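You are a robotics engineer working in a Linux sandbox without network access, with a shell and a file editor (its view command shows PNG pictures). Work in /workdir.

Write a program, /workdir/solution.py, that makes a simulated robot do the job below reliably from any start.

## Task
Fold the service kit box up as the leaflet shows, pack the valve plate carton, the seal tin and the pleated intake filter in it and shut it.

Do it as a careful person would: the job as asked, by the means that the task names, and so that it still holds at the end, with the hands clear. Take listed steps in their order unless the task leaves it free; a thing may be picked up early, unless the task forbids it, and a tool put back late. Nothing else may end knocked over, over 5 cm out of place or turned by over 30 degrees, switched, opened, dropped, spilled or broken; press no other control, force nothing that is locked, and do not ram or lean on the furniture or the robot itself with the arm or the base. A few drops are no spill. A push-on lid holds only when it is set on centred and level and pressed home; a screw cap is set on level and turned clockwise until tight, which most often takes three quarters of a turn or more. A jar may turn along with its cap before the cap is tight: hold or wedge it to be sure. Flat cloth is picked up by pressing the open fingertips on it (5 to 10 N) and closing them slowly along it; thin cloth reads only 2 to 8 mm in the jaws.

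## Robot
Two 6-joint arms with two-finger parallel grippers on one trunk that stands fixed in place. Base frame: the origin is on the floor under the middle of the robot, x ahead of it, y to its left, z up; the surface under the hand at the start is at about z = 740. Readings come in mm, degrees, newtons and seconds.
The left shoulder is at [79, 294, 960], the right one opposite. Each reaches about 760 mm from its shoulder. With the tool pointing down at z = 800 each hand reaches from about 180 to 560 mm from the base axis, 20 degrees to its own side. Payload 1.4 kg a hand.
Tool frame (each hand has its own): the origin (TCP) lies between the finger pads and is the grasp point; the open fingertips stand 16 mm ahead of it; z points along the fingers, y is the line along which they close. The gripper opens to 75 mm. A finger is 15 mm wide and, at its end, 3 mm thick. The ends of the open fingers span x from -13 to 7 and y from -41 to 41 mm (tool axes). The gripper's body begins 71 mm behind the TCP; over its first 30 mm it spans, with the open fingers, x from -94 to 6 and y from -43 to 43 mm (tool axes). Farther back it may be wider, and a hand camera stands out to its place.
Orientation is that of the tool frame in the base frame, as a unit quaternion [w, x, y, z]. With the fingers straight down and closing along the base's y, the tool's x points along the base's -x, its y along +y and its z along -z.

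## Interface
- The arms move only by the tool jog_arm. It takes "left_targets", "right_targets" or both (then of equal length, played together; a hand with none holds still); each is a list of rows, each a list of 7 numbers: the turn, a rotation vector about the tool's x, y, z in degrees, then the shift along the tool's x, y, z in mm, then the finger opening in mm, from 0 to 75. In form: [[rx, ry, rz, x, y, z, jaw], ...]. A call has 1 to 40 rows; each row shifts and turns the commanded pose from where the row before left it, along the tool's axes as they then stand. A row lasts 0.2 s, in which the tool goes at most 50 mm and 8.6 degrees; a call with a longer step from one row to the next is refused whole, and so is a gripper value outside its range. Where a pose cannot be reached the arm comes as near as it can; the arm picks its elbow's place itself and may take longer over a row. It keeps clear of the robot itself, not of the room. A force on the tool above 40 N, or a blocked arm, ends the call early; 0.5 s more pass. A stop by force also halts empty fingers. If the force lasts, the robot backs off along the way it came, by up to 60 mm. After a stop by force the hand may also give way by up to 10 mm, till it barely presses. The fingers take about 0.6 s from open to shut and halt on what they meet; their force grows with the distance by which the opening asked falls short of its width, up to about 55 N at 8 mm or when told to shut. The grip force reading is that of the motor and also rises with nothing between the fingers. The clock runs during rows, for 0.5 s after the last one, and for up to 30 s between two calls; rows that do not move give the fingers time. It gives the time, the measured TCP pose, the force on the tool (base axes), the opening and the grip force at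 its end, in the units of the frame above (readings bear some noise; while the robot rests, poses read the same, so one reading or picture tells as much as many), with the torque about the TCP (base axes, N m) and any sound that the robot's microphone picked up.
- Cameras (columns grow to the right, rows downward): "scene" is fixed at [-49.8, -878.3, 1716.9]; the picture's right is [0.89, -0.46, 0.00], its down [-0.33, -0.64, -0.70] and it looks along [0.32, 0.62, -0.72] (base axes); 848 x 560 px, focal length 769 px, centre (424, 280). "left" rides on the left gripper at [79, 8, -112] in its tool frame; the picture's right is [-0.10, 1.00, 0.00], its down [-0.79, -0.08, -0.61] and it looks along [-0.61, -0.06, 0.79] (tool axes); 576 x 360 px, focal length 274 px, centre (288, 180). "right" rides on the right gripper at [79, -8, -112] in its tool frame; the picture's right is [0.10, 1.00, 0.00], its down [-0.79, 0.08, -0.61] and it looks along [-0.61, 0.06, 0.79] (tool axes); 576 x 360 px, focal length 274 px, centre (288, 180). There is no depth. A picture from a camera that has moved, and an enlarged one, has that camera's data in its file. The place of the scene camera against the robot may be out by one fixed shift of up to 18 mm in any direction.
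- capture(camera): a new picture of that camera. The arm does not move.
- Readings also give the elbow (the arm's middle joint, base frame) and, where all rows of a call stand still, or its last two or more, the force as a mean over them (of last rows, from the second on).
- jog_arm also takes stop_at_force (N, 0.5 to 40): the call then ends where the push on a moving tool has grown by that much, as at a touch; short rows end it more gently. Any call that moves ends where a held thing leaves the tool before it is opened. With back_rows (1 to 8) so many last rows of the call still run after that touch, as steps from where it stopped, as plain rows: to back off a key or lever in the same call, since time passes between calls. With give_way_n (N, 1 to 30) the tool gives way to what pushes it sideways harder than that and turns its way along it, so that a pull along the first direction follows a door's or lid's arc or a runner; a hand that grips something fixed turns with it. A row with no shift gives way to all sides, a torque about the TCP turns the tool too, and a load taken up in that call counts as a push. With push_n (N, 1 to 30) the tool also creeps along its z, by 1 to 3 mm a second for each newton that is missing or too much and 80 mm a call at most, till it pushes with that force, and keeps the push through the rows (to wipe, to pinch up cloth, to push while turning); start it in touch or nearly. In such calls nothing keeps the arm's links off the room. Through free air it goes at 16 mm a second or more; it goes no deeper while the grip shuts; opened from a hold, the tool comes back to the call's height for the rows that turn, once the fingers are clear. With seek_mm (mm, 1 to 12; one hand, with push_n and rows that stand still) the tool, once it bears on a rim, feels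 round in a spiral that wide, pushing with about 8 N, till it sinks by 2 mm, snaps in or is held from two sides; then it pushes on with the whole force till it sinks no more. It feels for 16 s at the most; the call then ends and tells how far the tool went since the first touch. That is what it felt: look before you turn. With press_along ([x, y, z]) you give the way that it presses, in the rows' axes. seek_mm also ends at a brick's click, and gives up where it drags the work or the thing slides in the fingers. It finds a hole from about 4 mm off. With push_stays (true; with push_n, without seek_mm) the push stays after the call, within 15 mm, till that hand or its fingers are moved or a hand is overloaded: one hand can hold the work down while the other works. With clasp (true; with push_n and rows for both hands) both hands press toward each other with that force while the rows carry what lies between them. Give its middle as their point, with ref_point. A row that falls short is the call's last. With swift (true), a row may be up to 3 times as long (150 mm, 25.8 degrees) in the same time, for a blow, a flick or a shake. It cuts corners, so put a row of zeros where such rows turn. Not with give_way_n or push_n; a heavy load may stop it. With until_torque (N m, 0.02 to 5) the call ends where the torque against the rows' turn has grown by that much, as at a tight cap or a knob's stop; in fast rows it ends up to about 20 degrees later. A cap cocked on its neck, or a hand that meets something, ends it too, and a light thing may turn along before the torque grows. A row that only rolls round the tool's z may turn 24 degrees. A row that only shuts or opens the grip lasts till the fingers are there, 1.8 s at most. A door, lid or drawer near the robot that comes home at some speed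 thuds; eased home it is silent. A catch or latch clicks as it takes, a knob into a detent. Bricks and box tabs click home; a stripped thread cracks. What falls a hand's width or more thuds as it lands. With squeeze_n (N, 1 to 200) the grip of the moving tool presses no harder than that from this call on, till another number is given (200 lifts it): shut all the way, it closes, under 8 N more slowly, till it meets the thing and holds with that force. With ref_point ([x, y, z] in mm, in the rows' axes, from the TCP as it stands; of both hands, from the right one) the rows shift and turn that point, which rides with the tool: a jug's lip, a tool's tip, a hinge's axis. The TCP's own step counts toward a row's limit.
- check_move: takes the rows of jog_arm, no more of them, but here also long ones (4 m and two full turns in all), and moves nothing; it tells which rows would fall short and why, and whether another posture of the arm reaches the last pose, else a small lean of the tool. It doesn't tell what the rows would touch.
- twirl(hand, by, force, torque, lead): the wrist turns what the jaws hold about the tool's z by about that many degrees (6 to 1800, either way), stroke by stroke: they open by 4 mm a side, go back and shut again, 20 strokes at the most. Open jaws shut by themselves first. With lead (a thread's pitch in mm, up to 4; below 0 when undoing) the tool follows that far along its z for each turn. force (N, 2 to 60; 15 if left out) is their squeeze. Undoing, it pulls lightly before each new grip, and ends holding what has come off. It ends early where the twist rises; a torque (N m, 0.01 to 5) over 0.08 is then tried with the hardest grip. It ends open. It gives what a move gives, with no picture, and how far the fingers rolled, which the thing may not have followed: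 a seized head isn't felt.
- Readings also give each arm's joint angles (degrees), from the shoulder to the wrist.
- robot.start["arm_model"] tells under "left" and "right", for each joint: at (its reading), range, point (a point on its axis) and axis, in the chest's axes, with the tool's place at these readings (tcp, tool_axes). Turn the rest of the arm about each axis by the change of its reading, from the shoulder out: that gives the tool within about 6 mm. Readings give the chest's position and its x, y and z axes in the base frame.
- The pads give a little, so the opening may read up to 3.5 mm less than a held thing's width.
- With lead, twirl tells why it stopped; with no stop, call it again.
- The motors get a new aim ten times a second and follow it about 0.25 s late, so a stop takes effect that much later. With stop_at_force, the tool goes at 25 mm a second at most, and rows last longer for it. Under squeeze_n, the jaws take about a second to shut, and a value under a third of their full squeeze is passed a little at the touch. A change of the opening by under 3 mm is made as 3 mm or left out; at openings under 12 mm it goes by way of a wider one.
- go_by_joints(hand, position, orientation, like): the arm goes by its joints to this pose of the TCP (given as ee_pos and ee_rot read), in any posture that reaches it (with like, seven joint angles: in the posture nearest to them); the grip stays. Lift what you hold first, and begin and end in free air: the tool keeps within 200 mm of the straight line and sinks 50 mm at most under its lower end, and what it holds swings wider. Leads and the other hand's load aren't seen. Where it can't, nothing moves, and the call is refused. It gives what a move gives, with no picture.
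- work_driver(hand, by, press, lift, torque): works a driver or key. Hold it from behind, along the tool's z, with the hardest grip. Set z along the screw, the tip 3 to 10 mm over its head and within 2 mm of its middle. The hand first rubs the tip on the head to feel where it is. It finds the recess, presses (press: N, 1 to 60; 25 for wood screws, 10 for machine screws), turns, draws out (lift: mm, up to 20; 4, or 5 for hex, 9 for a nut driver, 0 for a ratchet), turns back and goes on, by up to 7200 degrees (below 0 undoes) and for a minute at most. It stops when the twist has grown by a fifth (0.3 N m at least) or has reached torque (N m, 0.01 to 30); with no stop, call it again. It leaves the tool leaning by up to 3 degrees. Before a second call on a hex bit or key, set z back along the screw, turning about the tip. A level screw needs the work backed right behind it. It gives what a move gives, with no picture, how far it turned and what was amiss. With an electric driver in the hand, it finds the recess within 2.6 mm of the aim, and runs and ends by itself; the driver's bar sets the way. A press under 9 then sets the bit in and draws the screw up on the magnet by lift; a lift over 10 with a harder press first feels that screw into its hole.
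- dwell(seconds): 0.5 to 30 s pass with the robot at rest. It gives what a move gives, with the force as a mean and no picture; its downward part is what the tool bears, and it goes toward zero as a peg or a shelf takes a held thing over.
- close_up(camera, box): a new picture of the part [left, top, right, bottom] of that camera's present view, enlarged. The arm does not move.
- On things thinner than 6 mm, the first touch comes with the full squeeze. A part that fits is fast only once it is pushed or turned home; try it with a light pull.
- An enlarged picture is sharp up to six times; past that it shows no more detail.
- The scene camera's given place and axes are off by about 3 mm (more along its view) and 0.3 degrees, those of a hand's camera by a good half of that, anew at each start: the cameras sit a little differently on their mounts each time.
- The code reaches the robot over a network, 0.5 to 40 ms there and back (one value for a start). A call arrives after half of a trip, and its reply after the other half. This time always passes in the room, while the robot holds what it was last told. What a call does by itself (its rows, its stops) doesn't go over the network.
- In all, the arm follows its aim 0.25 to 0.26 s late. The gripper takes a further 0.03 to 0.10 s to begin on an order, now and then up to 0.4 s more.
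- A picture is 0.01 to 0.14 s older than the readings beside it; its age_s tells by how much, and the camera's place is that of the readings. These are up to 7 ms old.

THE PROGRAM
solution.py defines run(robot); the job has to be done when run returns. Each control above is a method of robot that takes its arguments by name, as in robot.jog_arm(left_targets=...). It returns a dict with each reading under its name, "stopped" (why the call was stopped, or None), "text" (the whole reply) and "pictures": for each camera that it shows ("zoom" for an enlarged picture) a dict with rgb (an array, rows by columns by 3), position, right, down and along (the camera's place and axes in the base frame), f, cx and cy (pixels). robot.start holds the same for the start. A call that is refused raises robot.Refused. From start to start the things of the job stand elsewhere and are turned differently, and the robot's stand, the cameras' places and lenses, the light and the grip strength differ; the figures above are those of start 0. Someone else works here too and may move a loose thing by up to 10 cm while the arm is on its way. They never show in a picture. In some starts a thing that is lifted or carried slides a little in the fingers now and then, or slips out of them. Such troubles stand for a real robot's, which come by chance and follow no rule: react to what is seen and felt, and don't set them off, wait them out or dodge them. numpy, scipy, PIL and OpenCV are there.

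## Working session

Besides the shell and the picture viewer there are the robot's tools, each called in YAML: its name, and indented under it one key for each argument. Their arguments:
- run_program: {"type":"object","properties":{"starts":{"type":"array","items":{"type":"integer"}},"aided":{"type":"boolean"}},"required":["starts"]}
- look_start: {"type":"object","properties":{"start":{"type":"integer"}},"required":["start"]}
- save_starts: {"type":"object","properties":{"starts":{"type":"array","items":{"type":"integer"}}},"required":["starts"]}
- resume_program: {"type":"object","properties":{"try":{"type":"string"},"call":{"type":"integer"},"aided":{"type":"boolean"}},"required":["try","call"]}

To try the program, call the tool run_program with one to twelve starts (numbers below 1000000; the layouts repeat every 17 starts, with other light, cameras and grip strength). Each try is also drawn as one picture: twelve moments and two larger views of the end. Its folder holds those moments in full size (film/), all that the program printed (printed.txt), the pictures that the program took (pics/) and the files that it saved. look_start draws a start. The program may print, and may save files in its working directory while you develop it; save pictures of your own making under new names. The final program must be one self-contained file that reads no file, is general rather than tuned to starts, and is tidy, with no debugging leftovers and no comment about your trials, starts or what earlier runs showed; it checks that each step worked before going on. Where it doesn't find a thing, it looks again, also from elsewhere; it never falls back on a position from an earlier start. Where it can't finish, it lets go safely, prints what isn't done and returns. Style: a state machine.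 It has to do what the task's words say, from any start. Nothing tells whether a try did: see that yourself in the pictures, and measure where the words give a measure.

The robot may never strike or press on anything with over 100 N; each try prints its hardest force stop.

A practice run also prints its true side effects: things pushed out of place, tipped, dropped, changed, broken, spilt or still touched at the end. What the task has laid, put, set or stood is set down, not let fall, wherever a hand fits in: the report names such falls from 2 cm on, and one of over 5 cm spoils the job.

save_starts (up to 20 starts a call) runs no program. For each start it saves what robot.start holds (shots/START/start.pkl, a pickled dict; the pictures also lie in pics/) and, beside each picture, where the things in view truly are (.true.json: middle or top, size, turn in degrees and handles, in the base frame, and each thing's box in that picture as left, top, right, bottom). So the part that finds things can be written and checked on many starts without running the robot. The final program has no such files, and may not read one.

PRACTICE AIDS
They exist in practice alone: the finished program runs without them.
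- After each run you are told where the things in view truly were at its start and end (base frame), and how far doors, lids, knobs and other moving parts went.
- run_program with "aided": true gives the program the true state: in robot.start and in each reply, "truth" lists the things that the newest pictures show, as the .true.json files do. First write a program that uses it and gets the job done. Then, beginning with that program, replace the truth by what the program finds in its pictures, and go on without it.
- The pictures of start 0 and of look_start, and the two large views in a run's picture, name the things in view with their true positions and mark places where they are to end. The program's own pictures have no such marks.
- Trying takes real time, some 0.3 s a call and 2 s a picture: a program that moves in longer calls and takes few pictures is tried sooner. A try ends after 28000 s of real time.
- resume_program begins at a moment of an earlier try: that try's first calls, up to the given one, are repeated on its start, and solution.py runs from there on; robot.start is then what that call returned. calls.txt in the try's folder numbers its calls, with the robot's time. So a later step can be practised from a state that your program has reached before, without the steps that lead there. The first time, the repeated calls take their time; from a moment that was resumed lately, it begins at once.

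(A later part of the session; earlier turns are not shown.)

```bash
cd /workdir && cat src/p4.py; cat build.py; grep -n "^==" runs/108_start53/log.txt | tail -n 25; grep -n "^==" runs/102_start36/log.txt | tail -n 25
```

```text
# ---------------------------------------------------------------- basic moves at the bench

# Where shut fingers hold the card down. The hand leans to its own side and tilts toward the robot,
# and its camera rolls from the robot's side toward its own.
Hold = collections.namedtuple('Hold', 'x y lean tilt roll', defaults=(0, 0))


class Bench:
    """What is known of the things on the table, and the basic moves among them."""

    # where a hand surveys from: x, y to its own side, lean, how far it looks to its own side
    OUTLOOKS = [(255, 230, 4, 0), (360, 230, 12, 0), (300, 160, 6, 50), (330, 330, 14, 0),
                (400, 410, 12, 50), (400, 410, 12, -70)]
    GRID = np.dstack([*np.meshgrid(np.arange(150, 700, 10), np.arange(-700, 701, 10)),
                      np.full((141, 55), TABLE)])

    def __init__(self, robot):
        self.rig = Rig(robot)
        self.arms = self.rig.arms
        self.belief = Belief(self.arms)
        self.items, self.packed, self.surveyed = {}, {}, False  # packed ones in the box's frame
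        self.put_back = None  # sets down what a hand has lifted
        self.bare = np.zeros(self.GRID.shape[:2], bool)  # where the mat has been seen
        self.doing = dict.fromkeys(HANDS)  # 'parked', or how that hand holds the card down
        self.near = 1  # the sign of the box's x that faces the robot
        self.front, self.rear = HANDS  # the hands on the side of the front wall and of the lid

    def own_side(self, hand):
        return 1 if hand == self.rear else -1

    def way(self, spot, lean=(0, 0), camera=None, push=(0, 0, 0), jaw=None, finger=None, gap=None,
            frame=None):
        """A way point in the box's frame, or in another.

        The hand's top leans toward +x and +y by lean, and its camera stands toward camera, else
        toward the robot. At spot is the fingertip on the side of finger, else the middle of both.
        """
        frame = self.belief.box if frame is None else frame
        z = -unit([*np.tan(np.radians(lean)), 1])
        y = unit(np.cross(z, [*((self.near, 0) if camera is None else camera), 0]))
        axes, point = np.column_stack([np.cross(y, z), y, z]), TIP
        if finger is not None:
            point = TIP + [0, np.sign(y[:2] @ finger) * (jaw if gap is None else gap) / 2, 0]
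        return Way(frame @ pose(axes, spot - axes @ point), point, frame[:3, :3] @ push, jaw)

    def upright(self, x, y, z, lean=0, yaw=0):
        return self.way([x, y, z], (-lean, 0), (-cos(yaw), -sin(yaw)), jaw=75, frame=on_table(0, 0, 0))

    def go(self, hand, *ways, **options):
        self.doing[hand] = None
        self.rig.move({hand: ways}, **options)

    def card_points(self):
        frames = panel_frames(self.belief.angles)
        return np.vstack([apply(self.belief.box @ frames[name], EDGES[name][0]) for name in PANELS])

    def cleared(self, arm, joints, card, jaw=None):
        """The way point at these joints, raised clear of the box, the items and the stand."""
        tool = arm.tool(joints)
        tips = apply(tool, [TIP + [0, 37, 0], TIP - [0, 37, 0]])
        away = np.linalg.norm(card[:, :2] - tips.mean(0)[:2], axis=1)
        height = max(TABLE + np.interp(tool[0, 3], [260, 300], [75, 45]),
                     (card[:, 2] + 22 - np.maximum(away - 80, 0)).max()) + 28 * bool(self.put_back)
        outward, _, upward = np.maximum([190, 0, height] - tips.min(0), 0)
        return arm.nearest(Way(translation(outward, 0, upward) @ tool, jaw=jaw), joints)

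    def fly(self, hand, way, rest=2, speed=40):
        """Up, across by the joints and down to a way point."""
        arm, card = self.arms[hand], self.card_points()
        first, last = arm.wanted, arm.reach(way.tool)
        between = np.linspace(first, last, 2 + int(abs(last - first).max() / 9))[1:]
        path = [self.cleared(arm, joints, card, way.jaw) for joints in between]
        unload = [arm.way()] if arm.push.any() else []
        self.go(hand, *unload, self.cleared(arm, first, card), *path, way, speed=speed, swing=8.4,
                rest=rest)
        self.rig.anchor(hand)

    def park(self, hand):
        if self.doing[hand] != 'parked':
            self.fly(hand, self.upright(290, 380 if hand == 'left' else -380, 170), rest=0)
            self.doing[hand] = 'parked'

    def look(self, hand):
        """Bring the belief up to date; if the box is not recognised, look from higher up."""
        if not self.belief.update(self.rig.picture(hand)):
            arm, way = self.arms[hand], self.arms[hand].way()
            self.go(hand, arm.nearest(way.raised(90), arm.wanted), rest=2)
            require(self.belief.update(self.rig.picture(hand)), 'the box is not to be seen')
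            self.go(hand, way, rest=2)

    def hover(self, hand, way):
        """Fly to a way point by the box and look, till the hand is there by what it sees."""
        for _ in range(3):
            box = self.belief.box
            self.fly(hand, way)
            self.look(hand)
            way = way.moved(self.belief.box @ inverse(box))
            require(norm((self.belief.box - box)[:3, 3]) < 35, 'the box has moved')
            if norm(way.spot - self.arms[hand].spot) < 12:
                return
        raise Trouble(f'the {hand} hand does not get to the box')

    def holding_way(self, hand, hold, z, force=0):
        side = self.own_side(hand)
        lean = np.array([self.near * hold.tilt, side * hold.lean])
        return self.way([hold.x, hold.y, z], lean, (self.near * cos(hold.roll), side * sin(hold.roll)),
                        -force * np.r_[lean / 140, 1], 0)

    def hold(self, hand, hold, force=20):
        """Hold the card down with shut fingers."""
        if self.doing[hand] != hold:
            self.hover(hand, self.holding_way(hand, hold, 75))
            self.go(hand, self.holding_way(hand, hold, 24), speed=20, rest=2)
            self.rig.settle(hand)
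            self.go(hand, *[self.holding_way(hand, hold, 3, f) for f in (0, 6)], speed=4, rest=1)
            self.go(hand, self.holding_way(hand, hold, 3, force))
            self.doing[hand] = hold

    def approach(self, hand, way, hold=None):
        """Bring a hand to a way point, with the other holding the card down, or else parked."""
        other = opposite(hand)
        if hold is None or self.doing[other] != hold:
            self.park(other)
            if hold:
                self.fly(hand, way, rest=0)
                self.hold(other, hold)
        self.hover(hand, way)

    def survey(self):
        """Look over the table with both hands till the box and all loose items are found."""
        first = not self.belief.found
        pictures = [Picture(hand, self.rig.robot.start['pictures'][hand]) for hand in HANDS * first]
        for hand in HANDS * (not first):
            self.park(hand)
        self.items, seen, looked = {}, set(), []
        for i, (x, y, lean, yaw) in enumerate(self.OUTLOOKS):
            self.doing = dict.fromkeys(HANDS)
            with contextlib.suppress(Trouble):
                self.rig.move({'left': [self.upright(x, y, 250, lean, yaw)],
                               'right': [self.upright(x, -y, 250, lean, -yaw)]}, 45, 8, rest=2)
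            pictures += [self.rig.picture(hand) for hand in HANDS]
            if i == 0:
                continue
            for arm in self.arms.values() if first and i == 1 else ():
                arm.lens = true_mount(arm.mount, [p for p in pictures if p.hand == arm.hand])
            seen |= {picture.hand for picture in pictures if self.belief.update(picture, not first)}
            looked, pictures = looked + pictures, []
            if len(seen) == 2 and self.find_items(looked):
                break
        require(len(seen) == 2, 'the box is not to be seen')
        if not self.surveyed and cos(self.belief.place[2]) > 0:
            self.near, self.front, self.rear = -1, 'right', 'left'
        self.surveyed = True
        if len(self.items) + len(self.packed) < len(ITEMS):
            self.approach(self.rear, self.way([20 * self.near, 20, 150], jaw=75))
            looked.append(self.rig.picture(self.rear))
            self.belief.update(looked[-1])
            self.find_items(looked)

    def in_box(self, place):
        x, y, _ = apply(inverse(self.belief.box), [*place[:2], TABLE])
        return abs(x) < 85 and abs(y) < 70

    def on_lid(self, place):
        """Whether a place is on the lid or back wall; such places are given as if those lay flat."""
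        x, y, _ = apply(inverse(self.belief.box), [*place[:2], TABLE])
        return abs(x) < 85 and 70 <= y < 252

    @property
    def lid_motion(self):
        box = self.belief.box
        return box @ panel_frames(self.belief.angles)['back'] @ translation(0, 0, CARD) @ inverse(box)

    def sightings(self, picture, name):
        camera, picture.camera = picture.camera, inverse(self.lid_motion) @ picture.camera
        raised = [seen for seen in picture.sightings(name) if self.on_lid(seen[0])]
        picture.camera = camera
        taken = [apply(self.belief.box, spot)[:2] for spot in self.packed.values()]
        return raised or [(place, size) for place, size in picture.sightings(name) if not self.on_lid(place)
                          and all(norm(place[:2] - spot) > 40 for spot in taken)]

    def find_items(self, pictures):
        """Note where the mat is bare and where the loose items lie. Returns whether all were seen."""
        sightings = {name: [] for name in ITEMS if name not in self.packed}
        for picture in pictures:
            picture.camera = self.belief.camera(picture, self.belief.state)
            self.bare |= picture.from_above(picture.mat, self.GRID) > 0.5
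            for name, seen in sightings.items():
                seen += self.sightings(picture, name)
        self.items = {name: max(seen, key=lambda sighting: sighting[1])[0]
                      for name, seen in sightings.items() if seen}
        return len(self.items) == len(sightings)


class Station:
    """Way points across the crease of a side, a wing or the flap: r outward from it, z upward."""

    def __init__(self, bench, hand, name, along, lean=0):
        _, point, axis, outline = PANELS[name]
        self.bench, self.out = bench, np.array([-axis[1], axis[0]])
        self.origin = point * abs(self.out) + along * np.abs(axis)
        self.width = ((outline - self.origin) @ self.out).max()
        self.camera = np.array([bench.near, 0] if name == 'flap' else [0, bench.own_side(hand)])
        self.lean = lean * self.camera

    def way(self, r, z, tilt, finger, jaw, push=(0, 0), gap=None):
        """The hand's top tilts outward; finger is 1 for the outer tip, -1 the inner, 0 between."""
        return self.bench.way([*(self.origin + r * self.out), z], self.lean + tilt * self.out,
                              self.camera, [*(push[0] * self.out), push[1]], jaw, finger * self.out, gap)
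#!/usr/bin/env python3
"""build.py [dev [RUN CALL]] [extra.py] -> solution.py"""
import sys
a=sys.argv[1:]; s=''.join(open(f'/workdir/src/p{i}.py').read() for i in range(1,6))
if a and a[0]=='dev':
    s+='\n\n'+open('/workdir/dev/tail.py').read()
    for x in a[1:]:
        s+=open(x).read() if x.endswith('.py') else x+'\n'
open('/workdir/solution.py','w').write(s); print(len(s.split('\n')),'lines')
105:== 111 t=196 pry side+ right
123:== 131 t=224 fold side+ right
154:== 165 t=284 turn_ear back -1
170:== 183 t=323 turn_ear back 1
179:== 191 t=345 turn_ear front -1
195:== 207 t=384 turn_ear front 1
204:== 215 t=405 rock
220:== 230 t=433 curl
235:== 246 t=460 hook
255:== 266 t=502 roll
287:== 296 t=544 pry wing+ right
306:== 315 t=576 pry wing- right
324:== 333 t=601 pry flap right
342:== 352 t=628 fold wing+ right
378:== 392 t=687 fold wing- right
407:== 424 t=729 fold flap right
428:== 445 t=763 tip
446:== 462 t=797 pack carton items [('carton', '330,-400,180'), ('tin', '222,264,0'), ('filter', '430,260,180')]
469:== 486 t=831 pack carton items [('carton', '316,-398,6'), ('tin', '225,262,0'), ('filter', '429,264,0')]
488:== 510 t=873 move_aside tin items [('tin', '225,262,0'), ('filter', '429,264,0')]
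501:== 517 t=914 move_aside tin items [('tin', '163,216,0'), ('filter', '429,264,0')]
511:== 521 t=921 move_aside tin items [('tin', '163,216,0'), ('filter', '429,264,0')]
521:== 525 t=927 move_aside tin items [('tin', '163,216,0'), ('filter', '429,264,0')]
531:== 529 t=934 move_aside tin items [('tin', '163,216,0'), ('filter', '429,264,0')]
541:== 533 t=940 move_aside tin items [('tin', '163,216,0'), ('filter', '429,264,0')]
146:== 153 t=264 drag side- right
156:== 162 t=281 pry side+ right
174:== 179 t=306 fold side+ right
205:== 211 t=365 turn_ear back -1
221:== 228 t=403 turn_ear back 1
230:== 236 t=426 turn_ear front -1
246:== 253 t=466 turn_ear front 1
255:== 261 t=487 rock
271:== 276 t=515 curl
286:== 292 t=542 hook
306:== 312 t=584 roll
341:== 347 t=633 pry wing+ right
360:== 369 t=668 pry wing- right
378:== 386 t=692 pry flap right
396:== 403 t=719 fold wing+ right
430:== 439 t=773 fold wing- right
462:== 474 t=819 fold flap right
482:== 494 t=851 tip
500:== 511 t=885 pack carton items [('carton', '330,-400,180'), ('tin', '224,265,0'), ('filter', '430,260,180')]
519:== 533 t=921 move_aside tin items [('tin', '224,265,0'), ('filter', '430,260,180')]
546:== 558 t=978 move_aside tin items [('tin', '158,197,0'), ('filter', '425,262,0')]
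571:== 581 t=1022 move_aside tin items [('tin', '159,196,0'), ('filter', '423,261,0')]
596:== 604 t=1064 move_aside tin items [('tin', '157,195,0'), ('filter', '424,262,0')]
621:== 627 t=1107 move_aside tin items [('tin', '157,196,0'), ('filter', '423,262,0')]
646:== 650 t=1150 move_aside tin items [('tin', '158,196,0'), ('filter', '423,262,0')]
```

```bash
cd /workdir && python build.py dev "RESUME='108_start53'" "STOP=lambda j,name: len(Dev.troubles)>5 or Dev.states>46"
```

```text
1993 lines
```

resume_program:
  try: "108_start53"
  call: 510
  aided: true

```text
start 53: the program ran to its end; ended at 1247 s after 167 calls; force stops 0; side effects: none; picture: runs/110_start53/film.png
truly, at the start (base frame, mm): service kit box middle [328.0, 17.0, 741.0], turned -162.0 degrees; valve plate carton middle [322.0, -381.0, 749.0], turned 70.0 degrees; service kit box inside top [328.0, 15.0, 743.0], turned -162.0 degrees; seal tin middle [227.0, 267.0, 750.0], turned 28.0 degrees; pleated intake filter middle [412.0, 248.0, 751.0], turned 58.0 degrees; service kit box left front ear middle [403.0, 144.0, 741.0], turned to -0.0 degrees (shut 90.0, open 0.0); service kit box inner wall middle [282.0, 160.0, 741.0], turned to 0.0 degrees (shut 90.0, open 0.0); service kit box wall top middle [290.0, 134.0, 741.0], turned to -0.0 degrees (shut 90.0, open 0.0); service kit box front wall middle [298.0, 108.0, 741.0], turned to -0.0 degrees (shut 90.0, open 0.0); service kit box right back ear middle [252.0, -108.0, 741.0], turned to 0.0 degrees (shut 90.0, open 0.0); service kit box right side middle [222.0, -17.0, 741.0], turned to 0.0 degrees (shut 90.0, open 0.0); service kit box left side middle [433.0, 51.0, 741.0], turned to 0.0 degrees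 (shut 90.0, open 0.0); service kit box back wall middle [357.0, -74.0, 741.0], turned to -0.0 degrees (shut 90.0, open 0.0); service kit box right lid wing middle [291.0, -194.0, 741.0], turned to 0.0 degrees (shut 90.0, open 0.0); service kit box lid middle [385.0, -160.0, 741.0], turned to -0.0 degrees (shut 90.0, open 0.0); service kit box right front ear middle [193.0, 76.0, 741.0], turned to -0.0 degrees (shut 90.0, open 0.0)
truly, at the end (base frame, mm): service kit box middle [399.0, -25.0, 741.0], turned 176.0 degrees; service kit box back wall middle [394.0, -97.0, 766.0], turned to 89.3 degrees (shut 90.0, open 0.0); service kit box lid middle [399.0, -31.0, 789.0], turned to 91.1 degrees (shut 90.0, open 0.0); service kit box right lid wing middle [320.0, -23.0, 771.0], turned to 99.5 degrees (shut 90.0, open 0.0); service kit box right side middle [313.0, -19.0, 766.0], turned to 89.2 degrees (shut 90.0, open 0.0); service kit box wall top middle [404.0, 43.0, 790.0], turned to 82.8 degrees (shut 90.0, open 0.0); service kit box front wall middle [404.0, 46.0, 766.0], turned to 89.4 degrees (shut 90.0, open 0.0); service kit box inner wall middle [404.0, 39.0, 767.0], turned to 96.2 degrees (shut 90.0, open 0.0); service kit box lid flap middle [404.0, 36.0, 769.0], turned to 88.9 degrees (shut 90.0, open 0.0); service kit box left side middle [486.0, -31.0, 766.0], turned to 89.2 degrees (shut 90.0, open 0.0)
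truly, parts that move: service kit box left front ear turns from 90 (shut) to 0 (open) degrees: -0 at the start, -2.4 to 137.6 on the way, 89.6 at the end; service kit box inner wall turns from 90 (shut) to 0 (open) degrees: 0 at the start, 0 to 109 on the way, 96.2 at the end; service kit box wall top turns from 90 (shut) to 0 (open) degrees: -0 at the start, -0 to 111.4 on the way, 82.8 at the end; service kit box front wall turns from 90 (shut) to 0 (open) degrees: -0 at the start, -0 to 90.5 on the way, 89.4 at the end; service kit box right back ear turns from 90 (shut) to 0 (open) degrees: 0 at the start, -7.9 to 154.7 on the way, 89.5 at the end; service kit box right side turns from 90 (shut) to 0 (open) degrees: 0 at the start, 0 to 138.3 on the way, 89.2 at the end; service kit box left side turns from 90 (shut) to 0 (open) degrees: 0 at the start, 0 to 135.6 on the way, 89.2 at the end; service kit box back wall turns from 90 (shut) to 0 (open) degrees: -0 at the start, -1 to 90.5 on the way, 89.3 at the end
move_aside tin failed: the tin is not where it was
move_aside tin failed: the tin is not where it was
move_aside tin failed: left hand out of reach, approached as far as the arm can: row 1 (row 1: the arm would meet the robot's body; short by 17.0 mm and 1.0 degrees)
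end: calls 677 clock 1247.0 states 8
```

```bash
cd /workdir && cut -c1-220 runs/110_start53/log.txt | head -n 150
```

```text
RESUME /workdir/runs/108_start53/snaps.pkl 510 0.47
== 510 t=874 move_aside tin items [('tin', '225,262,0'), ('filter', '429,264,0')]
 511 park:1049 r[73,358,170] e[-2,2,0] g75 | front=89 top=82 inner=97 back=29 flap=63 side+=89 side-=89 fe+=90 fe-=90 be+=89 be-=89 wing+=100 wing-=96 box=399,-25,741,176 carton=364,-26,752,0 tin=227,267,750,0 filter=430
 512 sight:1325 l[160,-299,75] e[-2,0,-2] g75 | tin=169,217,750,0
  look 513 l 34/0 box-7,-5,-0 top=91(82) inner=90(97)
TROUBLE 513 the tin is not where it was
 514 withdraw:1279 l[157,-298,76] e[-2,0,-1] g75 |
 515 park:1049 l[133,-400,169] e[0,1,-1] g75 |
 516 survey:1108 l[157,-249,250] e[0,0,-0] g75 r[122,211,250] e[1,2,0] g75 |
 519 survey:1108 l[52,-255,249] e[0,2,-1] g75 r[18,203,250] e[2,1,-0] g75 |
  look 521 l 227/0 box-4,-4,-1 top=90(82) inner=90(97)
  look 521 r 416/15 box-4,-6,-1 top=90(82) inner=90(97)
  look 521 l 138/0 box-4,-5,-0 top=90(82) inner=90(97)
  look 521 r 257/3 box-4,-7,-1 top=90(82) inner=90(97)
 522 survey:1108 l[112,-185,248] e[2,-1,-2] g75 r[83,134,250] e[-1,-1,0] g75 |
  look 524 l 63/0 box-5,-7,-1 top=90(82) inner=90(97)
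  look 524 r 228/0 box-5,-6,-1 top=90(82) inner=90(97)
 525 survey:1108 l[95,-354,249] e[2,1,-1] g75 r[41,302,250] e[2,-1,-0] g75 |
  look 527 l 154/0 box-5,-6,-1 top=90(82) inner=90(97)
  look 527 r 195/1 box-5,-7,-1 top=90(82) inner=90(97)
 528 survey:1108 l[30,-442,252] e[0,-2,2] g75 r[-38,378,252] e[-1,2,2] g75 |
  look 530 l FAILED 0/0 box-5,-7,-1 top=90(82) inner=90(97)
  look 530 r FAILED 0/0 box-5,-7,-1 top=90(82) inner=90(97)
 531 survey:1108 l[31,-441,248] e[1,-1,-2] g75 r[-37,378,249] e[0,1,-1] g75 |
  look 533 l 117/0 box-5,-5,-1 top=90(82) inner=90(97)
  look 533 r 186/0 box-5,-6,-1 top=90(82) inner=90(97)
== 533 t=910 move_aside tin items [('tin', '165,213,0'), ('filter', '424,259,0')]
 534 park:1049 r[76,355,170] e[1,-1,0] g75 |
 535 sight:1325 l[215,-223,77] e[3,-1,0] g75 |
  look 536 l 73/0 box-6,-7,-1 top=90(82) inner=90(97)
 537 sight:1325 l[236,-231,48] e[4,-1,-0] g75 |
  look 538 l 39/0 box-6,-6,-1 top=90(82) inner=90(97)
TROUBLE 538 the tin is not where it was
 539 withdraw:1279 l[235,-230,48] e[4,-1,-0] g75 |
 540 park:1049 l[135,-403,170] e[0,-1,0] g75 |
 541 survey:1108 l[159,-252,252] e[1,-2,2] g75 r[123,207,254] e[1,-2,4] g75 |
 544 survey:1108 l[52,-259,251] e[-2,-1,1] g75 r[18,200,251] e[1,-1,1] g75 |
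  look 546 l 232/0 box-4,-4,-1 top=90(82) inner=90(97)
  look 546 r 414/18 box-5,-6,-1 top=90(82) inner=90(97)
  look 546 l 140/0 box-5,-6,-0 top=90(82) inner=90(97)
  look 546 r 245/1 box-5,-7,-1 top=90(82) inner=90(97)
 547 survey:1108 l[108,-182,250] e[-1,1,0] g75 r[82,137,249] e[-2,2,-1] g75 |
  look 549 l 80/0 box-5,-7,-1 top=90(82) inner=90(97)
  look 549 r 234/0 box-6,-6,-1 top=90(82) inner=90(97)
 550 survey:1108 l[92,-356,251] e[0,-1,1] g75 r[39,304,249] e[0,1,-1] g75 |
  look 552 l 132/0 box-6,-6,-1 top=90(82) inner=90(97)
  look 552 r 195/1 box-6,-7,-1 top=90(82) inner=90(97)
 553 survey:1108 l[28,-441,251] e[0,0,1] g75 r[-39,376,251] e[-2,0,1] g75 |
  look 555 l FAILED 0/0 box-6,-7,-1 top=90(82) inner=90(97)
  look 555 r FAILED 0/0 box-6,-7,-1 top=90(82) inner=90(97)
 556 survey:1108 l[27,-441,248] e[-2,0,-2] g75 r[-36,378,249] e[1,1,-1] g75 |
  look 558 l 109/0 box-6,-6,-1 top=90(82) inner=90(97)
  look 558 r 182/0 box-5,-7,-1 top=89(82) inner=90(97)
== 558 t=978 move_aside tin items [('tin', '166,213,0'), ('filter', '424,260,0')]
 559 park:1049 r[76,356,171] e[0,0,1] g75 |
 560 sight:1325 l[213,-223,79] e[2,-1,2] g75 |
  look 561 l 70/0 box-6,-7,-1 top=89(82) inner=90(97)
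 562 sight:1325 l[234,-229,50] e[2,1,1] g75 |
  look 563 l 43/0 box-6,-7,-0 top=89(82) inner=90(97)
 564 pick:1352 l[240,-227,39] e[1,1,1] g75 |
 566 pick:1354 l[259,-225,12] e[2,-1,1] g75 |
 567 pick:1355 grip l[259,-224,11] e[2,0,-0] g52 |
  TEXT 568 left hand out of reach, : row 1 (row 1: the arm would meet the robot's body; short by 17.0 mm and 1.0 degrees)
 569 pick:1358 l[227,-220,12] e[0,0,0] g52 | tin=199,211,751,2
TROUBLE 569 left hand out of reach, approached as far as the arm can: row 1 (row 1: the arm would meet the robot's body; short by 17.0 mm and 1.0 degrees)
  TEXT 570 left hand out of reach, : row 7 (row 7: the arm would meet the robot's body; short by 19.0 mm and 0.0 degrees)
 571 set_down:1369 l[207,-222,67] e[0,0,0] g52 | tin=219,212,806,2
  TEXT 572 left hand out of reach, : row 6 (row 6: the arm would meet the robot's body; short by 21.0 mm and 0.0 degrees)
 573 set_down:1369 l[205,-223,66] e[0,0,0] g52 | tin=222,212,805,2
  TEXT 574 left hand out of reach, : row 6 (row 6: the arm would meet the robot's body; short by 18.0 mm and 0.0 degrees)
 575 set_down:1369 l[205,-223,65] e[0,0,0] g52 |
 576 withdraw:1279 l[206,-223,64] e[0,0,-1] g72 | tin=218,213,750,0
 577 park:1049 l[134,-403,169] e[-1,-1,-1] g75 |
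 579 survey:1108 l[158,-248,250] e[0,2,-0] g75 r[122,209,251] e[0,1,1] g75 |
 582 survey:1108 l[53,-258,249] e[0,0,-1] g75 r[17,199,251] e[0,-1,1] g75 |
  look 584 l 229/0 box-5,-5,-0 top=90(82) inner=90(97)
  look 584 r 423/23 box-5,-6,-0 top=90(82) inner=90(97)
  look 584 l 139/0 box-5,-6,-0 top=90(82) inner=90(97)
  look 584 r 243/0 box-5,-7,-1 top=90(82) inner=90(97)
 585 survey:1108 l[107,-185,252] e[-1,-1,2] g75 r[83,136,249] e[0,1,-1] g75 |
  look 587 l 65/0 box-6,-8,-1 top=90(82) inner=90(97)
  look 587 r 227/0 box-6,-7,-1 top=90(82) inner=90(97)
 588 survey:1108 l[89,-355,253] e[-3,0,3] g75 r[39,302,249] e[1,-1,-1] g75 |
  look 590 l 129/0 box-6,-6,-1 top=90(82) inner=90(97)
  look 590 r 200/1 box-6,-6,-1 top=90(82) inner=90(97)
 591 survey:1108 l[29,-440,250] e[1,1,-0] g75 r[-37,378,251] e[0,1,1] g75 |
  look 593 l FAILED 0/0 box-6,-6,-1 top=90(82) inner=90(97)
  look 593 r FAILED 0/0 box-6,-6,-1 top=90(82) inner=90(97)
 594 survey:1108 l[26,-441,249] e[-2,-1,-1] g75 r[-37,377,247] e[1,1,-3] g75 |
  look 596 l 111/0 box-6,-6,-1 top=90(82) inner=90(97)
  look 596 r 189/1 box-6,-7,-1 top=90(82) inner=90(97)
== 596 t=1064 move_aside tin items [('tin', '214,207,0'), ('filter', '423,260,0')]
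 597 park:1049 r[75,355,170] e[0,0,0] g75 |
 598 sight:1325 l[163,-226,76] e[1,0,-1] g75 |
  look 599 l 67/0 box-7,-7,-0 top=90(82) inner=90(97)
 600 sight:1325 l[182,-228,49] e[1,-1,0] g75 |
  look 601 l 56/0 box-7,-7,-0 top=90(82) inner=90(97)
 602 pick:1352 l[189,-226,39] e[0,1,1] g75 |
 603 pick:1354 l[208,-226,12] e[0,-1,1] g75 |
 604 pick:1355 grip l[208,-225,12] e[1,0,0] g52 |
 605 pick:1358 l[175,-226,59] e[-7,2,-5] g52 | tin=250,210,797,2
 606 set_down:1369 l[147,-253,29] e[2,-1,-3] g52 | tin=272,245,769,0
 608 set_down:1371 l[145,-252,19] e[0,1,-1] g52 | tin=274,243,758,1
 609 set_down:1372 l[142,-253,10] e[-3,0,0] f[0,0,-3] g52 | tin=276,244,750,0
 610 set_down:1376 grip l[143,-252,10] e[-3,0,1] f[0,0,-3] g63 |
 611 set_down:1377 l[142,-252,78] e[-3,0,-2] g63 |
 612 set_down:1378 l[144,-252,95] e[-2,1,-0] g74 |
== 612 t=1118 pack tin items [('tin', '270,240,250'), ('filter', '423,260,0')]
 613 sight:1325 l[143,-265,84] e[-3,2,0] g74 |
  look 614 l 79/0 box-6,-7,-0 top=90(82) inner=90(97)
 615 sight:1325 l[147,-248,46] e[3,0,-2] g74 |
  look 616 l FAILED 0/0 box-6,-7,-0 top=90(82) inner=90(97)
 617 pick:1352 l[145,-250,34] e[1,1,-1] g74 |
 618 pick:1354 l[142,-260,4] e[1,-1,-0] g74 |
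 619 pick:1355 grip l[142,-260,3] e[1,-1,-1] g52 |
 620 pick:1358 l[139,-247,64] e[-5,1,1] g52 | tin=277,232,811,1
 621 pack:1412 l[-38,27,78] e[-2,0,3] g52 | tin=438,-54,820,1
  look 622 l 75/11 box-7,-8,-1 top=90(82) inner=90(97) be+=83(89)
 623 set_down:1369 l[-33,22,60] e[3,-5,-2] g52 | tin=432,-52,806,1
 627 set_down:1371 l[-38,29,20] e[-2,2,5] g52 | tin=435,-61,766,1
 628 set_down:1372 l[-34,26,6] e[2,-1,1] f[0,0,-3] g52 | tin=432,-58,753,0
 629 set_down:1376 grip l[-38,27,6] e[-2,0,1] f[0,0,-3] g62 |
 630 set_down:1377 l[-36,25,67] e[0,-2,-8] g62 |
 631 set_down:1378 l[-37,25,85] e[-1,-2,-6] g75 |
  look 632 l 136/0 box-7,-9,-1 top=90(82) inner=90(97)
== 632 t=1161 pack filter items [('filter', '423,260,0')]
 633 sight:1325 l[12,-295,84] e[-4,-2,3] g75 |
  look 634 l 63/0 box-6,-7,-0 top=90(82) inner=90(97)
 635 sight:1325 l[6,-293,44] e[2,0,-4] g75 |
  look 636 l 34/0 box-6,-7,-0 top=90(82) inner=90(97)
 637 pick:1352 l[0,-293,36] e[-1,0,1] g75 |
 638 pick:1354 l[-9,-293,6] e[-1,0,2] g75 |
 639 pick:1355 grip l[-12,-293,7] e[-4,0,3] g42 |
 640 pick:1358 l[3,-292,63] e[-1,0,-0] g42 | filter=415,268,807,1
 641 pack:1412 l[-38,-29,78] e[-2,2,3] g42 | filter=442,4,819,2
  look 642 l 153/6 box-7,-8,-1 top=90(82) inner=90(97)
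 643 set_down:1369 l[-40,-28,66] e[-4,2,4] g42 | filter=443,1,811,2
 645 set_down:1371 l[-37,-30,17] e[-1,1,2] g42 | filter=440,3,761,2
 646 set_down:1372 l[-35,-31,9] e[1,0,4] f[0,0,-3] g42 | filter=439,4,754,1
 647 set_down:1376 grip l[-34,-31,6] e[2,0,1] f[0,0,-3] g53 |
 648 set_down:1377 l[-37,-31,72] e[-1,0,-3] g53 |
 649 set_down:1378 l[-35,-32,88] e[1,-2,-3] g75 |
  look 650 l 200/0 box-7,-9,-1 top=90(82) inner=90(97)
== 650 t=1191 shut
 651 raise_back:1835 l[-1,-88,85] e[-1,-1,0] g0 |
  look 652 l 86/1 box-7,-8,-1 top=90(82) inner=90(97)
 653 raise_back:1836 l[-1,-66,67] e[-1,0,1] g0 |
 654 raise_back:1838 l[-1,-68,52] e[-1,-2,-1] f[0,0,-6] g0 |
 655 raise_back:1839 l[0,-67,50] e[0,-1,-3] f[0,3,-18]F21 g0 |
 656 raise_back:1841 r[1,292,109] e[1,2,-1] g58 |
```

View /workdir/runs/110_start53/film.png

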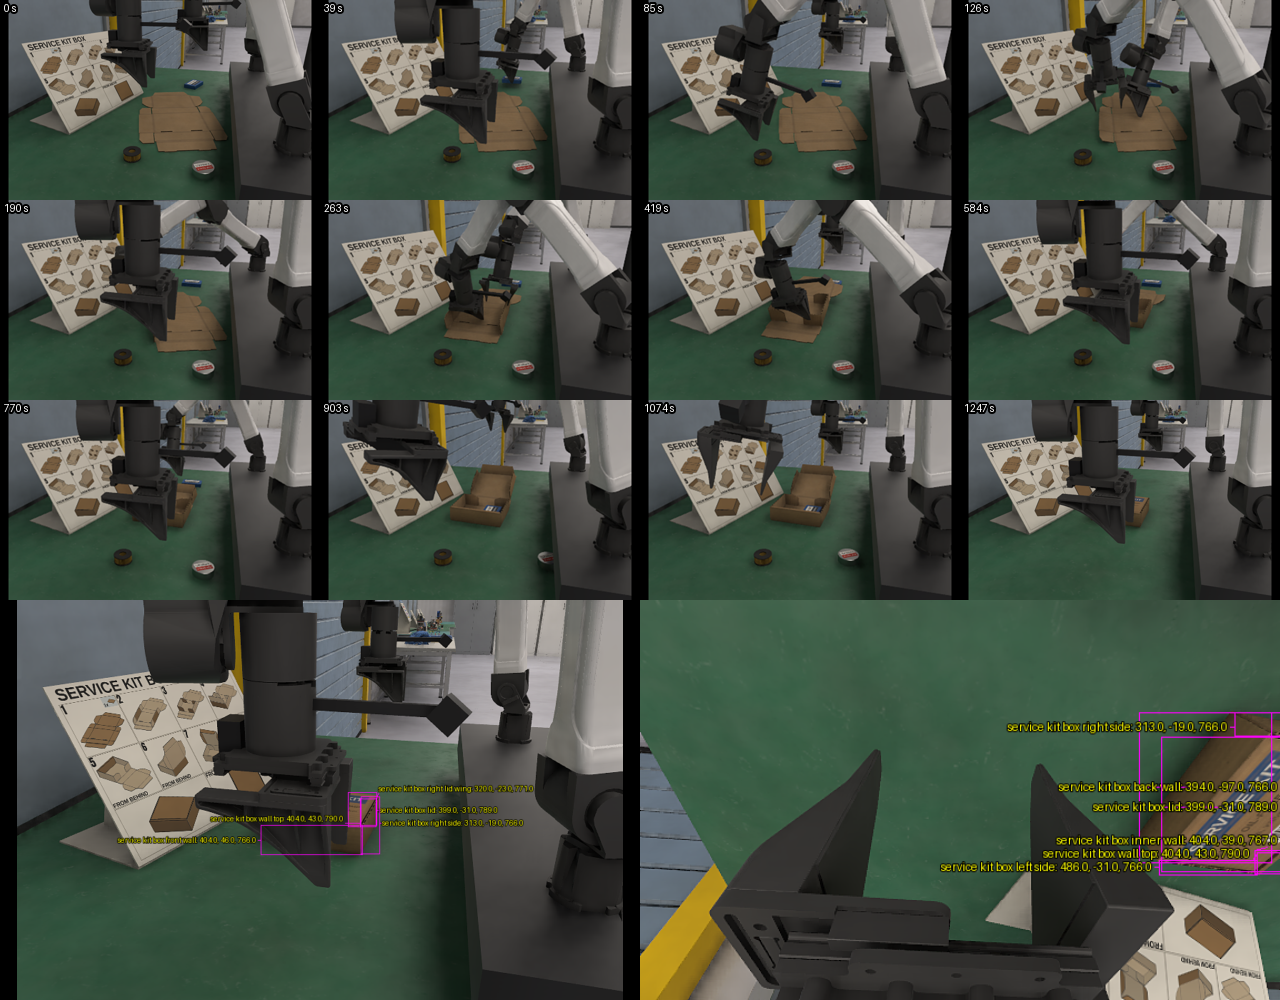

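```bash
cd /workdir && ls runs/110_start53/pics | head -n 60 | tr '\n' ' '; cat dev/it.py | head -n 40; cat src/p3.py
```

```text
562_right.json 562_right.png 565_left.json 565_left.png 569_left.json 569_left.png 570_right.json 570_right.png 572_left.json 572_left.png 573_right.json 573_right.png 575_left.json 575_left.png 576_right.json 576_right.png 578_left.json 578_left.png 579_right.json 579_right.png 582_left.json 582_left.png 583_right.json 583_right.png 585_left.json 585_left.png 586_right.json 586_right.png 589_left.json 589_left.png 591_left.json 591_left.png 596_left.json 596_left.png 597_right.json 597_right.png 599_left.json 599_left.png 600_right.json 600_right.png 602_left.json 602_left.png 603_right.json 603_right.png 605_left.json 605_left.png 606_right.json 606_right.png 608_left.json 608_left.png 609_right.json 609_right.png 611_left.json 611_left.png 612_right.json 612_right.png 615_left.json 615_left.png 618_left.json 618_left.png import json,numpy as np,sys,cv2
from PIL import Image
src=open('/workdir/src/p1.py').read()+open('/workdir/src/p2.py').read()
src=src.replace("            if fits and alone","            print(name,place.round(),size,'alone',round(alone,2),fits,'thing',thing[inside].mean().round(2),'cue',cue[inside].mean().round(2),'amber',self.amber[self.item_mask(name, place)].mean().round(3)); M.append(inside)\n            if fits and alone")
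src=src.replace("                continue\n            alone","                print('  skip',place.round(),size,margin.round(),self.open[inside].mean().round(2)); M.append(inside); continue\n            alone")
g={'M':[]};exec(src,g); out=[]
for a in sys.argv[1:]:
    r,n,name=a.split(':'); f=f'/workdir/runs/{r}/pics/{n}.json'
    h=f.split('_')[-1][:-5]; j=json.load(open(f)); j['rgb']=np.array(Image.open(f[:-4]+'png').convert('RGB'))
    g['M'].clear(); p=g['Picture'](h,j); print(f); s=p.sightings(name); im=j['rgb'].copy()
    for m in g['M']: cv2.drawContours(im,cv2.findContours(m.astype('u1'),0,1)[0],-1,(255,255,0),1)
    out.append(im)
if len(out)%2: out.append(0*im)
Image.fromarray(np.vstack([np.hstack(out[i:i+2]) for i in range(0,len(out),2)])).save('/tmp/c.png')


# ---------------------------------------------------------------- motion

def opposite(hand):
    return HANDS[1 - HANDS.index(hand)]


def hand_for(place):
    return 'left' if place[1] > 0 else 'right'


class Way:
    """A way point: the tool's pose, the point of it that works, its push and the jaws' opening."""

    WRIST, CAMERA = np.array([-44, 0, -170]), np.array([79, 0, -112])
    RIM = along_outline([(6, 46), (-94, 46), (-94, -46), (6, -46), (6, 46)], 10)[0]
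    BODY = np.vstack([RIM + [0, 0, -71], RIM + [0, 0, -105], CAMERA + 25 * np.r_[np.eye(3), -np.eye(3)]])

    def __init__(self, tool, point=TIP, push=(0, 0, 0), jaw=None):
        self.tool, self.jaw = tool, jaw
        self.point, self.push = np.array(point, float), np.array(push, float)

    @property
    def spot(self):
        return apply(self.tool, self.point)

    def moved(self, motion):
        return Way(motion @ self.tool, self.point, self.push, self.jaw)

    def raised(self, height):
        return self.moved(translation(0, 0, height))

    def room(self, points):
        """How far the hand's body and camera are from these points."""
        return cdist(apply(self.tool, self.BODY), points).min()

    def room_from(self, other):
        """How far the hand is from one at another way point; the robot keeps the wrists apart."""
        wrists = norm(apply(self.tool, self.WRIST) - apply(other.tool, self.WRIST))
        return min(self.room(apply(other.tool, self.BODY)), wrists - 160)


class Arm:
    """One soft arm: what it reads, what it was told and what it takes to get it somewhere."""

    STIFFNESS = np.array([80, 80, 80, 10, 10, 10])  # N m per radian
    GIVE = 0.6  # mm per N that the readings run ahead of a loaded fingertip
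    # the hand as balls (x, y, z, radius) that have to keep off the robot's stand
    BULK = np.array([(*Way.WRIST, 60), (*Way.CAMERA, 28), (-44, 75, -86, 15), (-44, -75, -86, 15),
                     *itertools.product([0], (41, -41), (16, -15, -45), [9])])

    def __init__(self, start, hand):
        self.hand, self.chain = hand, Chain(start, hand)
        self.read(start)
        self.told(self.reading, 75)
        self.halt()
        self.lost = False  # after a stop, the robot's command is known only roughly
        self.last_seen, self.errors, self.point = self.joints, np.zeros(6), TIP
        self.mount = self.lens = inverse(self.reading) @ Picture(hand, start['pictures'][hand]).read
        self.sense = np.zeros(6)  # which way each joint moved last
        self.friction = np.array([[0.25, 1.3, 0.3, 0.4, 0.55, 0.6], [0.25, 1.2, 1.1, 0.4, 0.55, 0.6]])

    def read(self, reply):
        w, x, y, z = reply[f'{self.hand}_ee_rot']
        self.reading = pose(Rotation.from_quat([x, y, z, w]).as_matrix(), reply[f'{self.hand}_ee_pos'])
        joints = np.array(reply[f'{self.hand}_joint angles'])[Chain.MOVING]
        self.joints, self.gap = self.chain.solve(self.reading, joints)[0], reply[f'{self.hand}_finger_gap']
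        self.force = norm(reply[f'{self.hand}_force'])

    def told(self, tool, jaw):
        self.command, self.jaw = tool, jaw
        self.sent = self.chain.solve(tool, self.joints)[0]

    def halt(self):
        self.wanted, self.push = self.joints, np.zeros(3)

    def tool(self, joints):
        return self.chain.forward(joints + self.errors)

    def way(self, push=(0, 0, 0), jaw=None):
        """The way point that the arm is aiming at, with another push or opening."""
        return Way(self.tool(self.wanted), self.point, push, jaw)

    @property
    def spot(self):
        """Where the working point truly is."""
        return apply(self.tool(self.joints), self.point) - self.GIVE * self.push

    def solve(self, tool, near=None):
        if near is None:
            x, y, _ = tool[:3, 3] - self.chain.points[0]
            near = np.array([slope(y, x), 35, 75, 60, 90, 0])
        return self.chain.solve(tool, near, self.errors)

    def reach(self, tool, near=None):
        joints, miss = self.solve(tool, near)
        require(miss < 8, f'the {self.hand} hand cannot reach {tool[:3, 3].round()}')
        return joints

    def nearest(self, way, near):
        """The way point, or the nearest one within reach."""
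        return Way(self.tool(self.solve(way.tool, near)[0]), way.point, way.push, way.jaw)

    def forearm(self, way):
        """Points along the forearm and on to the wrist, with the hand at a way point."""
        elbow, end, wrist = self.chain.links(self.solve(way.tool)[0] + self.errors)[2][2:5]
        return np.vstack([np.linspace(elbow, end, 12), wrist])

    def ease(self, *ways):
        """The least room, roughly in degrees, to a joint's limit, full stretch or the stand."""
        room = [25]
        for way in ways:
            joints, miss = self.solve(way.tool)
            room += [*(joints - self.chain.low - miss), *(self.chain.high - joints - miss),
                     joints[2] - 25 - miss]
            for tool in (way.tool, self.chain.forward(joints + self.load(joints, way.point, way.push))):
                x, y, z = apply(tool, self.BULK[:, :3]).T
                beyond = np.maximum([x - 158, abs(y) - 436, abs(z - 836) - 35], 0)
                room += list((np.linalg.norm(beyond, axis=0) - self.BULK[:, 3]) / 2)
        return min(room)

    def jacobian(self, joints, point):
        tool, jacobian, _ = self.chain.links(joints + self.errors)
        return jacobian[:3] + np.cross(jacobian[3:].T, tool[:3, :3] @ point).T

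    def load(self, joints, point, push):
        """How far the command has to lead the joints to exert a push; too long a lead stops a call."""
        lead = push @ self.jacobian(joints, point) / 1000 / self.STIFFNESS
        return np.degrees(lead) * min(1, 135 / (norm(self.jacobian(joints, np.zeros(3)) @ lead) + 1))

    def order(self, joints, point, push):
        """The command that brings the joints there against their friction, and exerts the push."""
        self.sense = np.clip(self.sense + 5 * (joints - self.wanted), -1, 1)
        self.wanted, self.point, self.push = joints, point, push
        drag = (self.friction[0] * (self.sense + 1) + self.friction[1] * (self.sense - 1)) / 2
        aims = joints + self.load(joints, point, push) + drag
        return self.chain.forward(np.clip(aims, self.chain.low + 0.5, self.chain.high - 0.5))

    def learn_friction(self, before):
        """After a free move: how far each joint that moved has stayed behind its command."""
        lag, went = self.sent - self.joints, self.joints - before
        for i, most in enumerate([1.2, 2.2, 2.2, 1.2, 1.2, 1.2]):
            if abs(went[i]) > 0.3 and self.sense[i] == np.sign(went[i]) and abs(lag[i]) < most:
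                side = int(went[i] < 0)
                self.friction[side, i] += 0.4 * (lag[i] * self.sense[i] - self.friction[side, i])


class Rig:
    """Moves both arms through way points."""

    FORCE = 34  # pushes are kept to this reading, well short of the one that stops a call

    def __init__(self, robot):
        self.robot = robot
        self.arms = {hand: Arm(robot.start, hand) for hand in HANDS}
        self.clicks = 0  # how many have been heard

    def call(self, name, **arguments):
        try:
            reply = getattr(self.robot, name)(**arguments)
        except self.robot.Refused as refusal:
            raise Trouble(str(refusal))
        self.clicks += ''.join(re.findall('heard:.*', reply['text'])).count('click')
        if 'left_ee_pos' in reply:
            for arm in self.arms.values():
                arm.read(reply)
        return reply

    def picture(self, hand):
        return Picture(hand, self.call('capture', camera=hand)['pictures'][hand])

    def wait(self, seconds):
        self.call('dwell', seconds=seconds)

    def move(self, plan, speed=25, swing=6, rest=0, **options):
        """Go through each hand's way points, by at most speed mm and swing degrees a row."""
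        arms = {hand: self.arms[hand] for hand in plan}
        last = {hand: arm.way(arm.push, arm.jaw) for hand, arm in arms.items()}
        joints, path = {hand: arm.wanted for hand, arm in arms.items()}, []
        for i in range(max(map(len, plan.values()))):
            ways = {hand: copy.copy(ways[min(i, len(ways) - 1)]) for hand, ways in plan.items()}
            count = 1
            for hand, way in ways.items():
                way.jaw = last[hand].jaw if way.jaw is None else way.jaw
                most = max(12, norm(arms[hand].push) + self.FORCE - arms[hand].force)
                way.push = way.push * min(1, most / (norm(way.push) + 1e-6))
                count = max(count, norm((way.tool - last[hand].tool)[:3, 3]) / speed,
                            norm(turn_between(last[hand].tool, way.tool)) / swing,
                            norm(way.push - last[hand].push) / 5)
            for t in np.linspace(0, 1, math.ceil(count - 1e-6) + 1)[1:]:
                path.append({})
                for hand, way in ways.items():
                    was = last[hand]
                    joints[hand] = (arms[hand].reach(way.tool, joints[hand]) if t == 1 else
                                    arms[hand].solve(blend(was.tool, way.tool, t), joints[hand])[0])
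                    jaw = was.jaw + t * (way.jaw - was.jaw) if was.jaw and way.jaw else way.jaw
                    path[-1][hand] = joints[hand], way.point, was.push + t * (way.push - was.push), jaw
            last = ways
        goals = [{hand: (arms[hand].order(*aim), jaw) for hand, (*aim, jaw) in step.items()}
                 for step in path]
        self.play(goals + goals[-1:] * rest, rest > 1, **options)

    def grip(self, hand, jaw, squeeze=200):
        self.play([{hand: (self.arms[hand].command, jaw)}], squeeze_n=squeeze)
        return self.arms[hand].gap

    def settle(self, hand):
        """Nudge the joints that friction holds short of their aims."""
        arm = self.arms[hand]
        for _ in range(3):
            if norm(arm.spot - arm.way().spot) < 1.5:
                return
            error = arm.wanted - arm.joints
            sense, off = np.sign(error), abs(error) > [0.08, 0.08, 0.08, 0.15, 0.15, 0.4]
            friction = np.where(error > 0, *arm.friction)
            stuck = (arm.sent - arm.joints) * sense > friction - 0.2
            aims = np.where(stuck, arm.sent + np.clip(error, -1, 1), arm.wanted + sense * friction)
            arm.sense = np.where(off, sense, arm.sense)
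            self.play([{hand: (arm.chain.forward(np.where(off, aims, arm.sent)), arm.jaw)}] * 2, True)

    def track(self, hand, way, most=12, tries=1, tolerance=2):
        """Go to a way point under an unknown load: what the tool falls short by adds to its push."""
        arm = self.arms[hand]
        for i in range(tries):
            miss, jacobian = arm.way().spot - arm.spot, arm.jacobian(arm.wanted, arm.point)
            if i and norm(miss) < tolerance:
                return
            push = arm.push + 0.7 * np.linalg.solve(jacobian / arm.STIFFNESS @ jacobian.T / 1000, miss)
            push *= min(1, most / (norm(push) + 1e-6))
            self.move({hand: [Way(way.tool, way.point, push, way.jaw)]}, speed=6, swing=5)

    def rows(self, goals):
        """The goals, with more in between where a step would be too long for one row."""
        rows, last = [], {hand: (self.arms[hand].command, None) for hand in goals[0]}
        for goal in goals:
            count = max(max(norm((tool - last[hand][0])[:3, 3]) / 49,
                            norm(turn_between(last[hand][0], tool)) / 8.5, 1)
                        for hand, (tool, _) in goal.items())
            rows += [{hand: (blend(last[hand][0], tool, t), jaw) for hand, (tool, jaw) in goal.items()}
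                     for t in np.linspace(0, 1, math.ceil(count) + 1)[1:]]
            last = goal
        return rows

    def jog(self, rows, **options):
        """One call of jog_arm. Returns how many rows were done, and why the next one was not."""
        for hand in rows[0]:
            tools = [self.arms[hand].command] + [row[hand][0] for row in rows]
            options[f'{hand}_targets'] = [
                np.r_[turn_between(a, b), (inverse(a) @ b)[:3, 3], np.clip(row[hand][1], 0, 75)].tolist()
                for a, b, row in zip(tools, tools[1:], rows)]
        reply = self.call('jog_arm', **options)
        short = re.search(r'\w+ hand out of reach.*', reply['text'])
        stop = reply['stopped'] or short and short[0]
        at = re.search(r'row (\d+)', stop or '')
        row = min(int(at[1]), len(rows)) if at else len(rows)
        for hand, arm in self.arms.items():
            tool, jaw = rows[row - 1].get(hand, (arm.command, arm.jaw))
            if reply['stopped']:
                tool, arm.lost = arm.reading, True
            elif short := re.search(f'{hand} hand out of reach.*?short by ([0-9.]+)', reply['text']):
                last = rows[row - 2][hand][0] if row > 1 else arm.command
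                part = float(short[1]) / (norm((tool - last)[:3, 3]) + 0.1)
                tool, arm.lost = blend(tool, last, min(part, 1)), True
            arm.told(tool, jaw)
        return row - bool(stop), stop

    def anchor(self, hand):
        """In free air: give the command outright if it is not known."""
        arm = self.arms[hand]
        if arm.lost:
            like = np.zeros(7)
            like[Chain.MOVING] = arm.sent
            turned = np.roll(Rotation.from_matrix(arm.command[:3, :3]).as_quat(), 1)
            with contextlib.suppress(Trouble):
                self.call('go_by_joints', hand=hand, position=arm.command[:3, 3].tolist(),
                          orientation=turned.tolist(), like=like.tolist())
                arm.lost = False

    def play(self, goals, learn=False, **options):
        """Command the goals, each {hand: (pose, opening)}, and go on after harmless stops."""
        before, stops = {hand: self.arms[hand].joints for hand in goals[0]}, 0
        while goals:
            rows = self.rows(goals)
            pushing = {hand: (arm.command, arm.jaw) for hand, arm in self.arms.items() if arm.push.any()}
            done, stop = self.jog(rows[:40], **options)
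            goals, stops = rows[done:], stops + bool(stop)
            if stop and (stops > 3 or not self.remedy(stop, list(before))):
                for hand in before:
                    self.arms[hand].halt()
                raise Trouble(stop)
            if stop and pushing and 'other arm' not in stop:
                goals = self.resumed([{**pushing, **row} for row in rows], done, pushing)
        for hand, joints in before.items():
            if learn and not self.arms[hand].push.any():
                self.arms[hand].learn_friction(joints)

    def resumed(self, rows, done, pushing):
        """The rows still to do, led by some that slowly build up the pushes which a stop took off."""
        last = rows[done - 1] if done else {**rows[0], **pushing}
        return [{hand: (blend(self.arms[hand].reading, tool, t), jaw) for hand, (tool, jaw) in last.items()}
                for t in np.linspace(0, 1, 9)[1:]] + rows[done:]

    def remedy(self, stop, hands):
        """Whether the rows can go on: the touch was meant or harmless, or room has been made."""
        if 'held thing left' in stop:
            return self.arms[re.search('left|right', stop)[0]].jaw > 5
        if 'force' in stop or 'blocked' in stop:
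            return all(norm(self.arms[hand].push) > 8 for hand in hands)
        if "robot's body" in stop:  # back away, or no later move could begin
            arm = self.arms[re.search('left|right', stop)[0]]
            self.jog([{arm.hand: (translation(25, 0, 0) @ arm.command, arm.jaw)}])
        if 'other arm' not in stop or len(hands) > 1:
            return False
        arm, other = self.arms[hands[0]], self.arms[opposite(hands[0])]
        away = apply(other.reading, Way.WRIST) - apply(arm.reading, Way.WRIST)
        way = other.way(other.push)
        way = way.moved(about(way.spot, 6 * unit(np.cross([0, 0, 1], away))))
        if other.ease(way) < 0:
            return False
        self.move({other.hand: [way]}, swing=3)
        return True
```

```bash
cd /workdir && python dev/it.py 110_start53:565_left:tin 110_start53:589_left:tin 110_start53:591_left:tin 110_start53:618_left:tin; grep -n "def sightings" -B3 -A48 src/p2.py
```

```text
/workdir/runs/110_start53/pics/565_left.json
  skip [167. 216.   0.] 2011 5.0 1.0
/workdir/runs/110_start53/pics/589_left.json
tin [165. 213.   0.] 4184 alone 0.65 True thing 0.85 cue 0.14 amber 0.0
/workdir/runs/110_start53/pics/591_left.json
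tin [116. 219.   0.] 5681 alone 0.04 True thing 0.99 cue 0.0 amber 0.0
/workdir/runs/110_start53/pics/618_left.json
tin [166. 213.   0.] 5399 alone 0.63 True thing 0.87 cue 0.12 amber 0.0
189-                if 0.05 < area / (self.item_mask(name, [*spot, 0]).sum() + 1) < 1.8:
190-                    yield spot
191-
192:    def sightings(self, name):
193-        """The places (x, y, yaw) where an item shows, each with its size in pixels."""
194-        cue, found = self.cues[name], []
195-        ground = np.minimum(self.mat + self.card * (1 - cue), 1)
196-        thing = (1 - 2 * ground) * self.open
197-        # the wall of the tin mirrors the mat, and that of the filter is the colour of card
198-        whole = name == 'carton'
199-        moves = np.array([*itertools.product((0, -1, 1), (0, -1, 1), [0]), (0, 0, whole), (0, 0, -whole)])
200-
201-        def score(place):
202-            return thing[self.item_mask(name, place, whole=whole)].sum()
203-
204-        def fitted(place):
205-            for step in (18 * whole, 8, 8, 8, 8, 4, 4, 4, 2, 2, 2, 1, 1, 1):
206-                place = max(place + step * moves, key=score)
207-            return place
208-
209-        for spot in self.blobs(name):
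210-            place = max((fitted([*spot, yaw]) for yaw in range(0, 180, 45 if whole else 180)), key=score)
211-            inside = self.item_mask(name, place, whole=whole)
212-            ring = self.item_mask(name, place, 12) & ~self.item_mask(name, place, 4)
213-            middle = self.project(apply(inverse(self.camera) @ on_table(*place), [0, 0, 10]))
214-            size, margin = inside.sum(), min(*middle, *(self.shape[::-1] - middle))
215-            if not size or margin < 0.3 * math.sqrt(size) or self.open[inside].mean() < 0.75:
216-                continue
217-            alone = (ground * self.open)[ring].sum() / (self.open[ring].sum() + 1)
218-            # a dark patch is the filter if its pleats show, or if from close by it is plainly a disc
219-            fits = (name != 'filter' or self.amber[self.item_mask(name, place)].mean() > 0.02
220-                    or size > 1500 and min(alone - 0.3, cue[inside].mean(), thing[inside].mean()) > 0.6)
221-            if fits and alone > 0.6 and thing[inside].mean() > 0.25 and cue[inside].mean() > 0.06:
222-                found.append((place, size))
223-        return sorted(found, key=lambda sighting: -sighting[1])
224-
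225-
226-def true_mount(mount, pictures):
227-    """Correct the camera's place on the hand by where its pictures show the fingertips."""
228-    equations, shifts = [], []
229-    for side in (1, -1):
230-        corners = apply(inverse(mount), Picture.FINGER * [1, side, 1])
231-        match = sum(picture.finger_match(corners, side) for picture in pictures)
232-        x, y, z = corners.mean(0)
233-        equations += list(np.array([[1, 0, -x / z], [0, 1, -y / z]]) * pictures[0].focal / z)
234-        shifts += list(Picture.SHIFTS[match.argmax()])
235-    return mount @ translation(*-np.linalg.lstsq(equations, shifts, rcond=None)[0])
236-
237-
238-class Belief:
239-    """A Kalman filter over the box's place, its crease angles and the joints' reading errors.
240-
```

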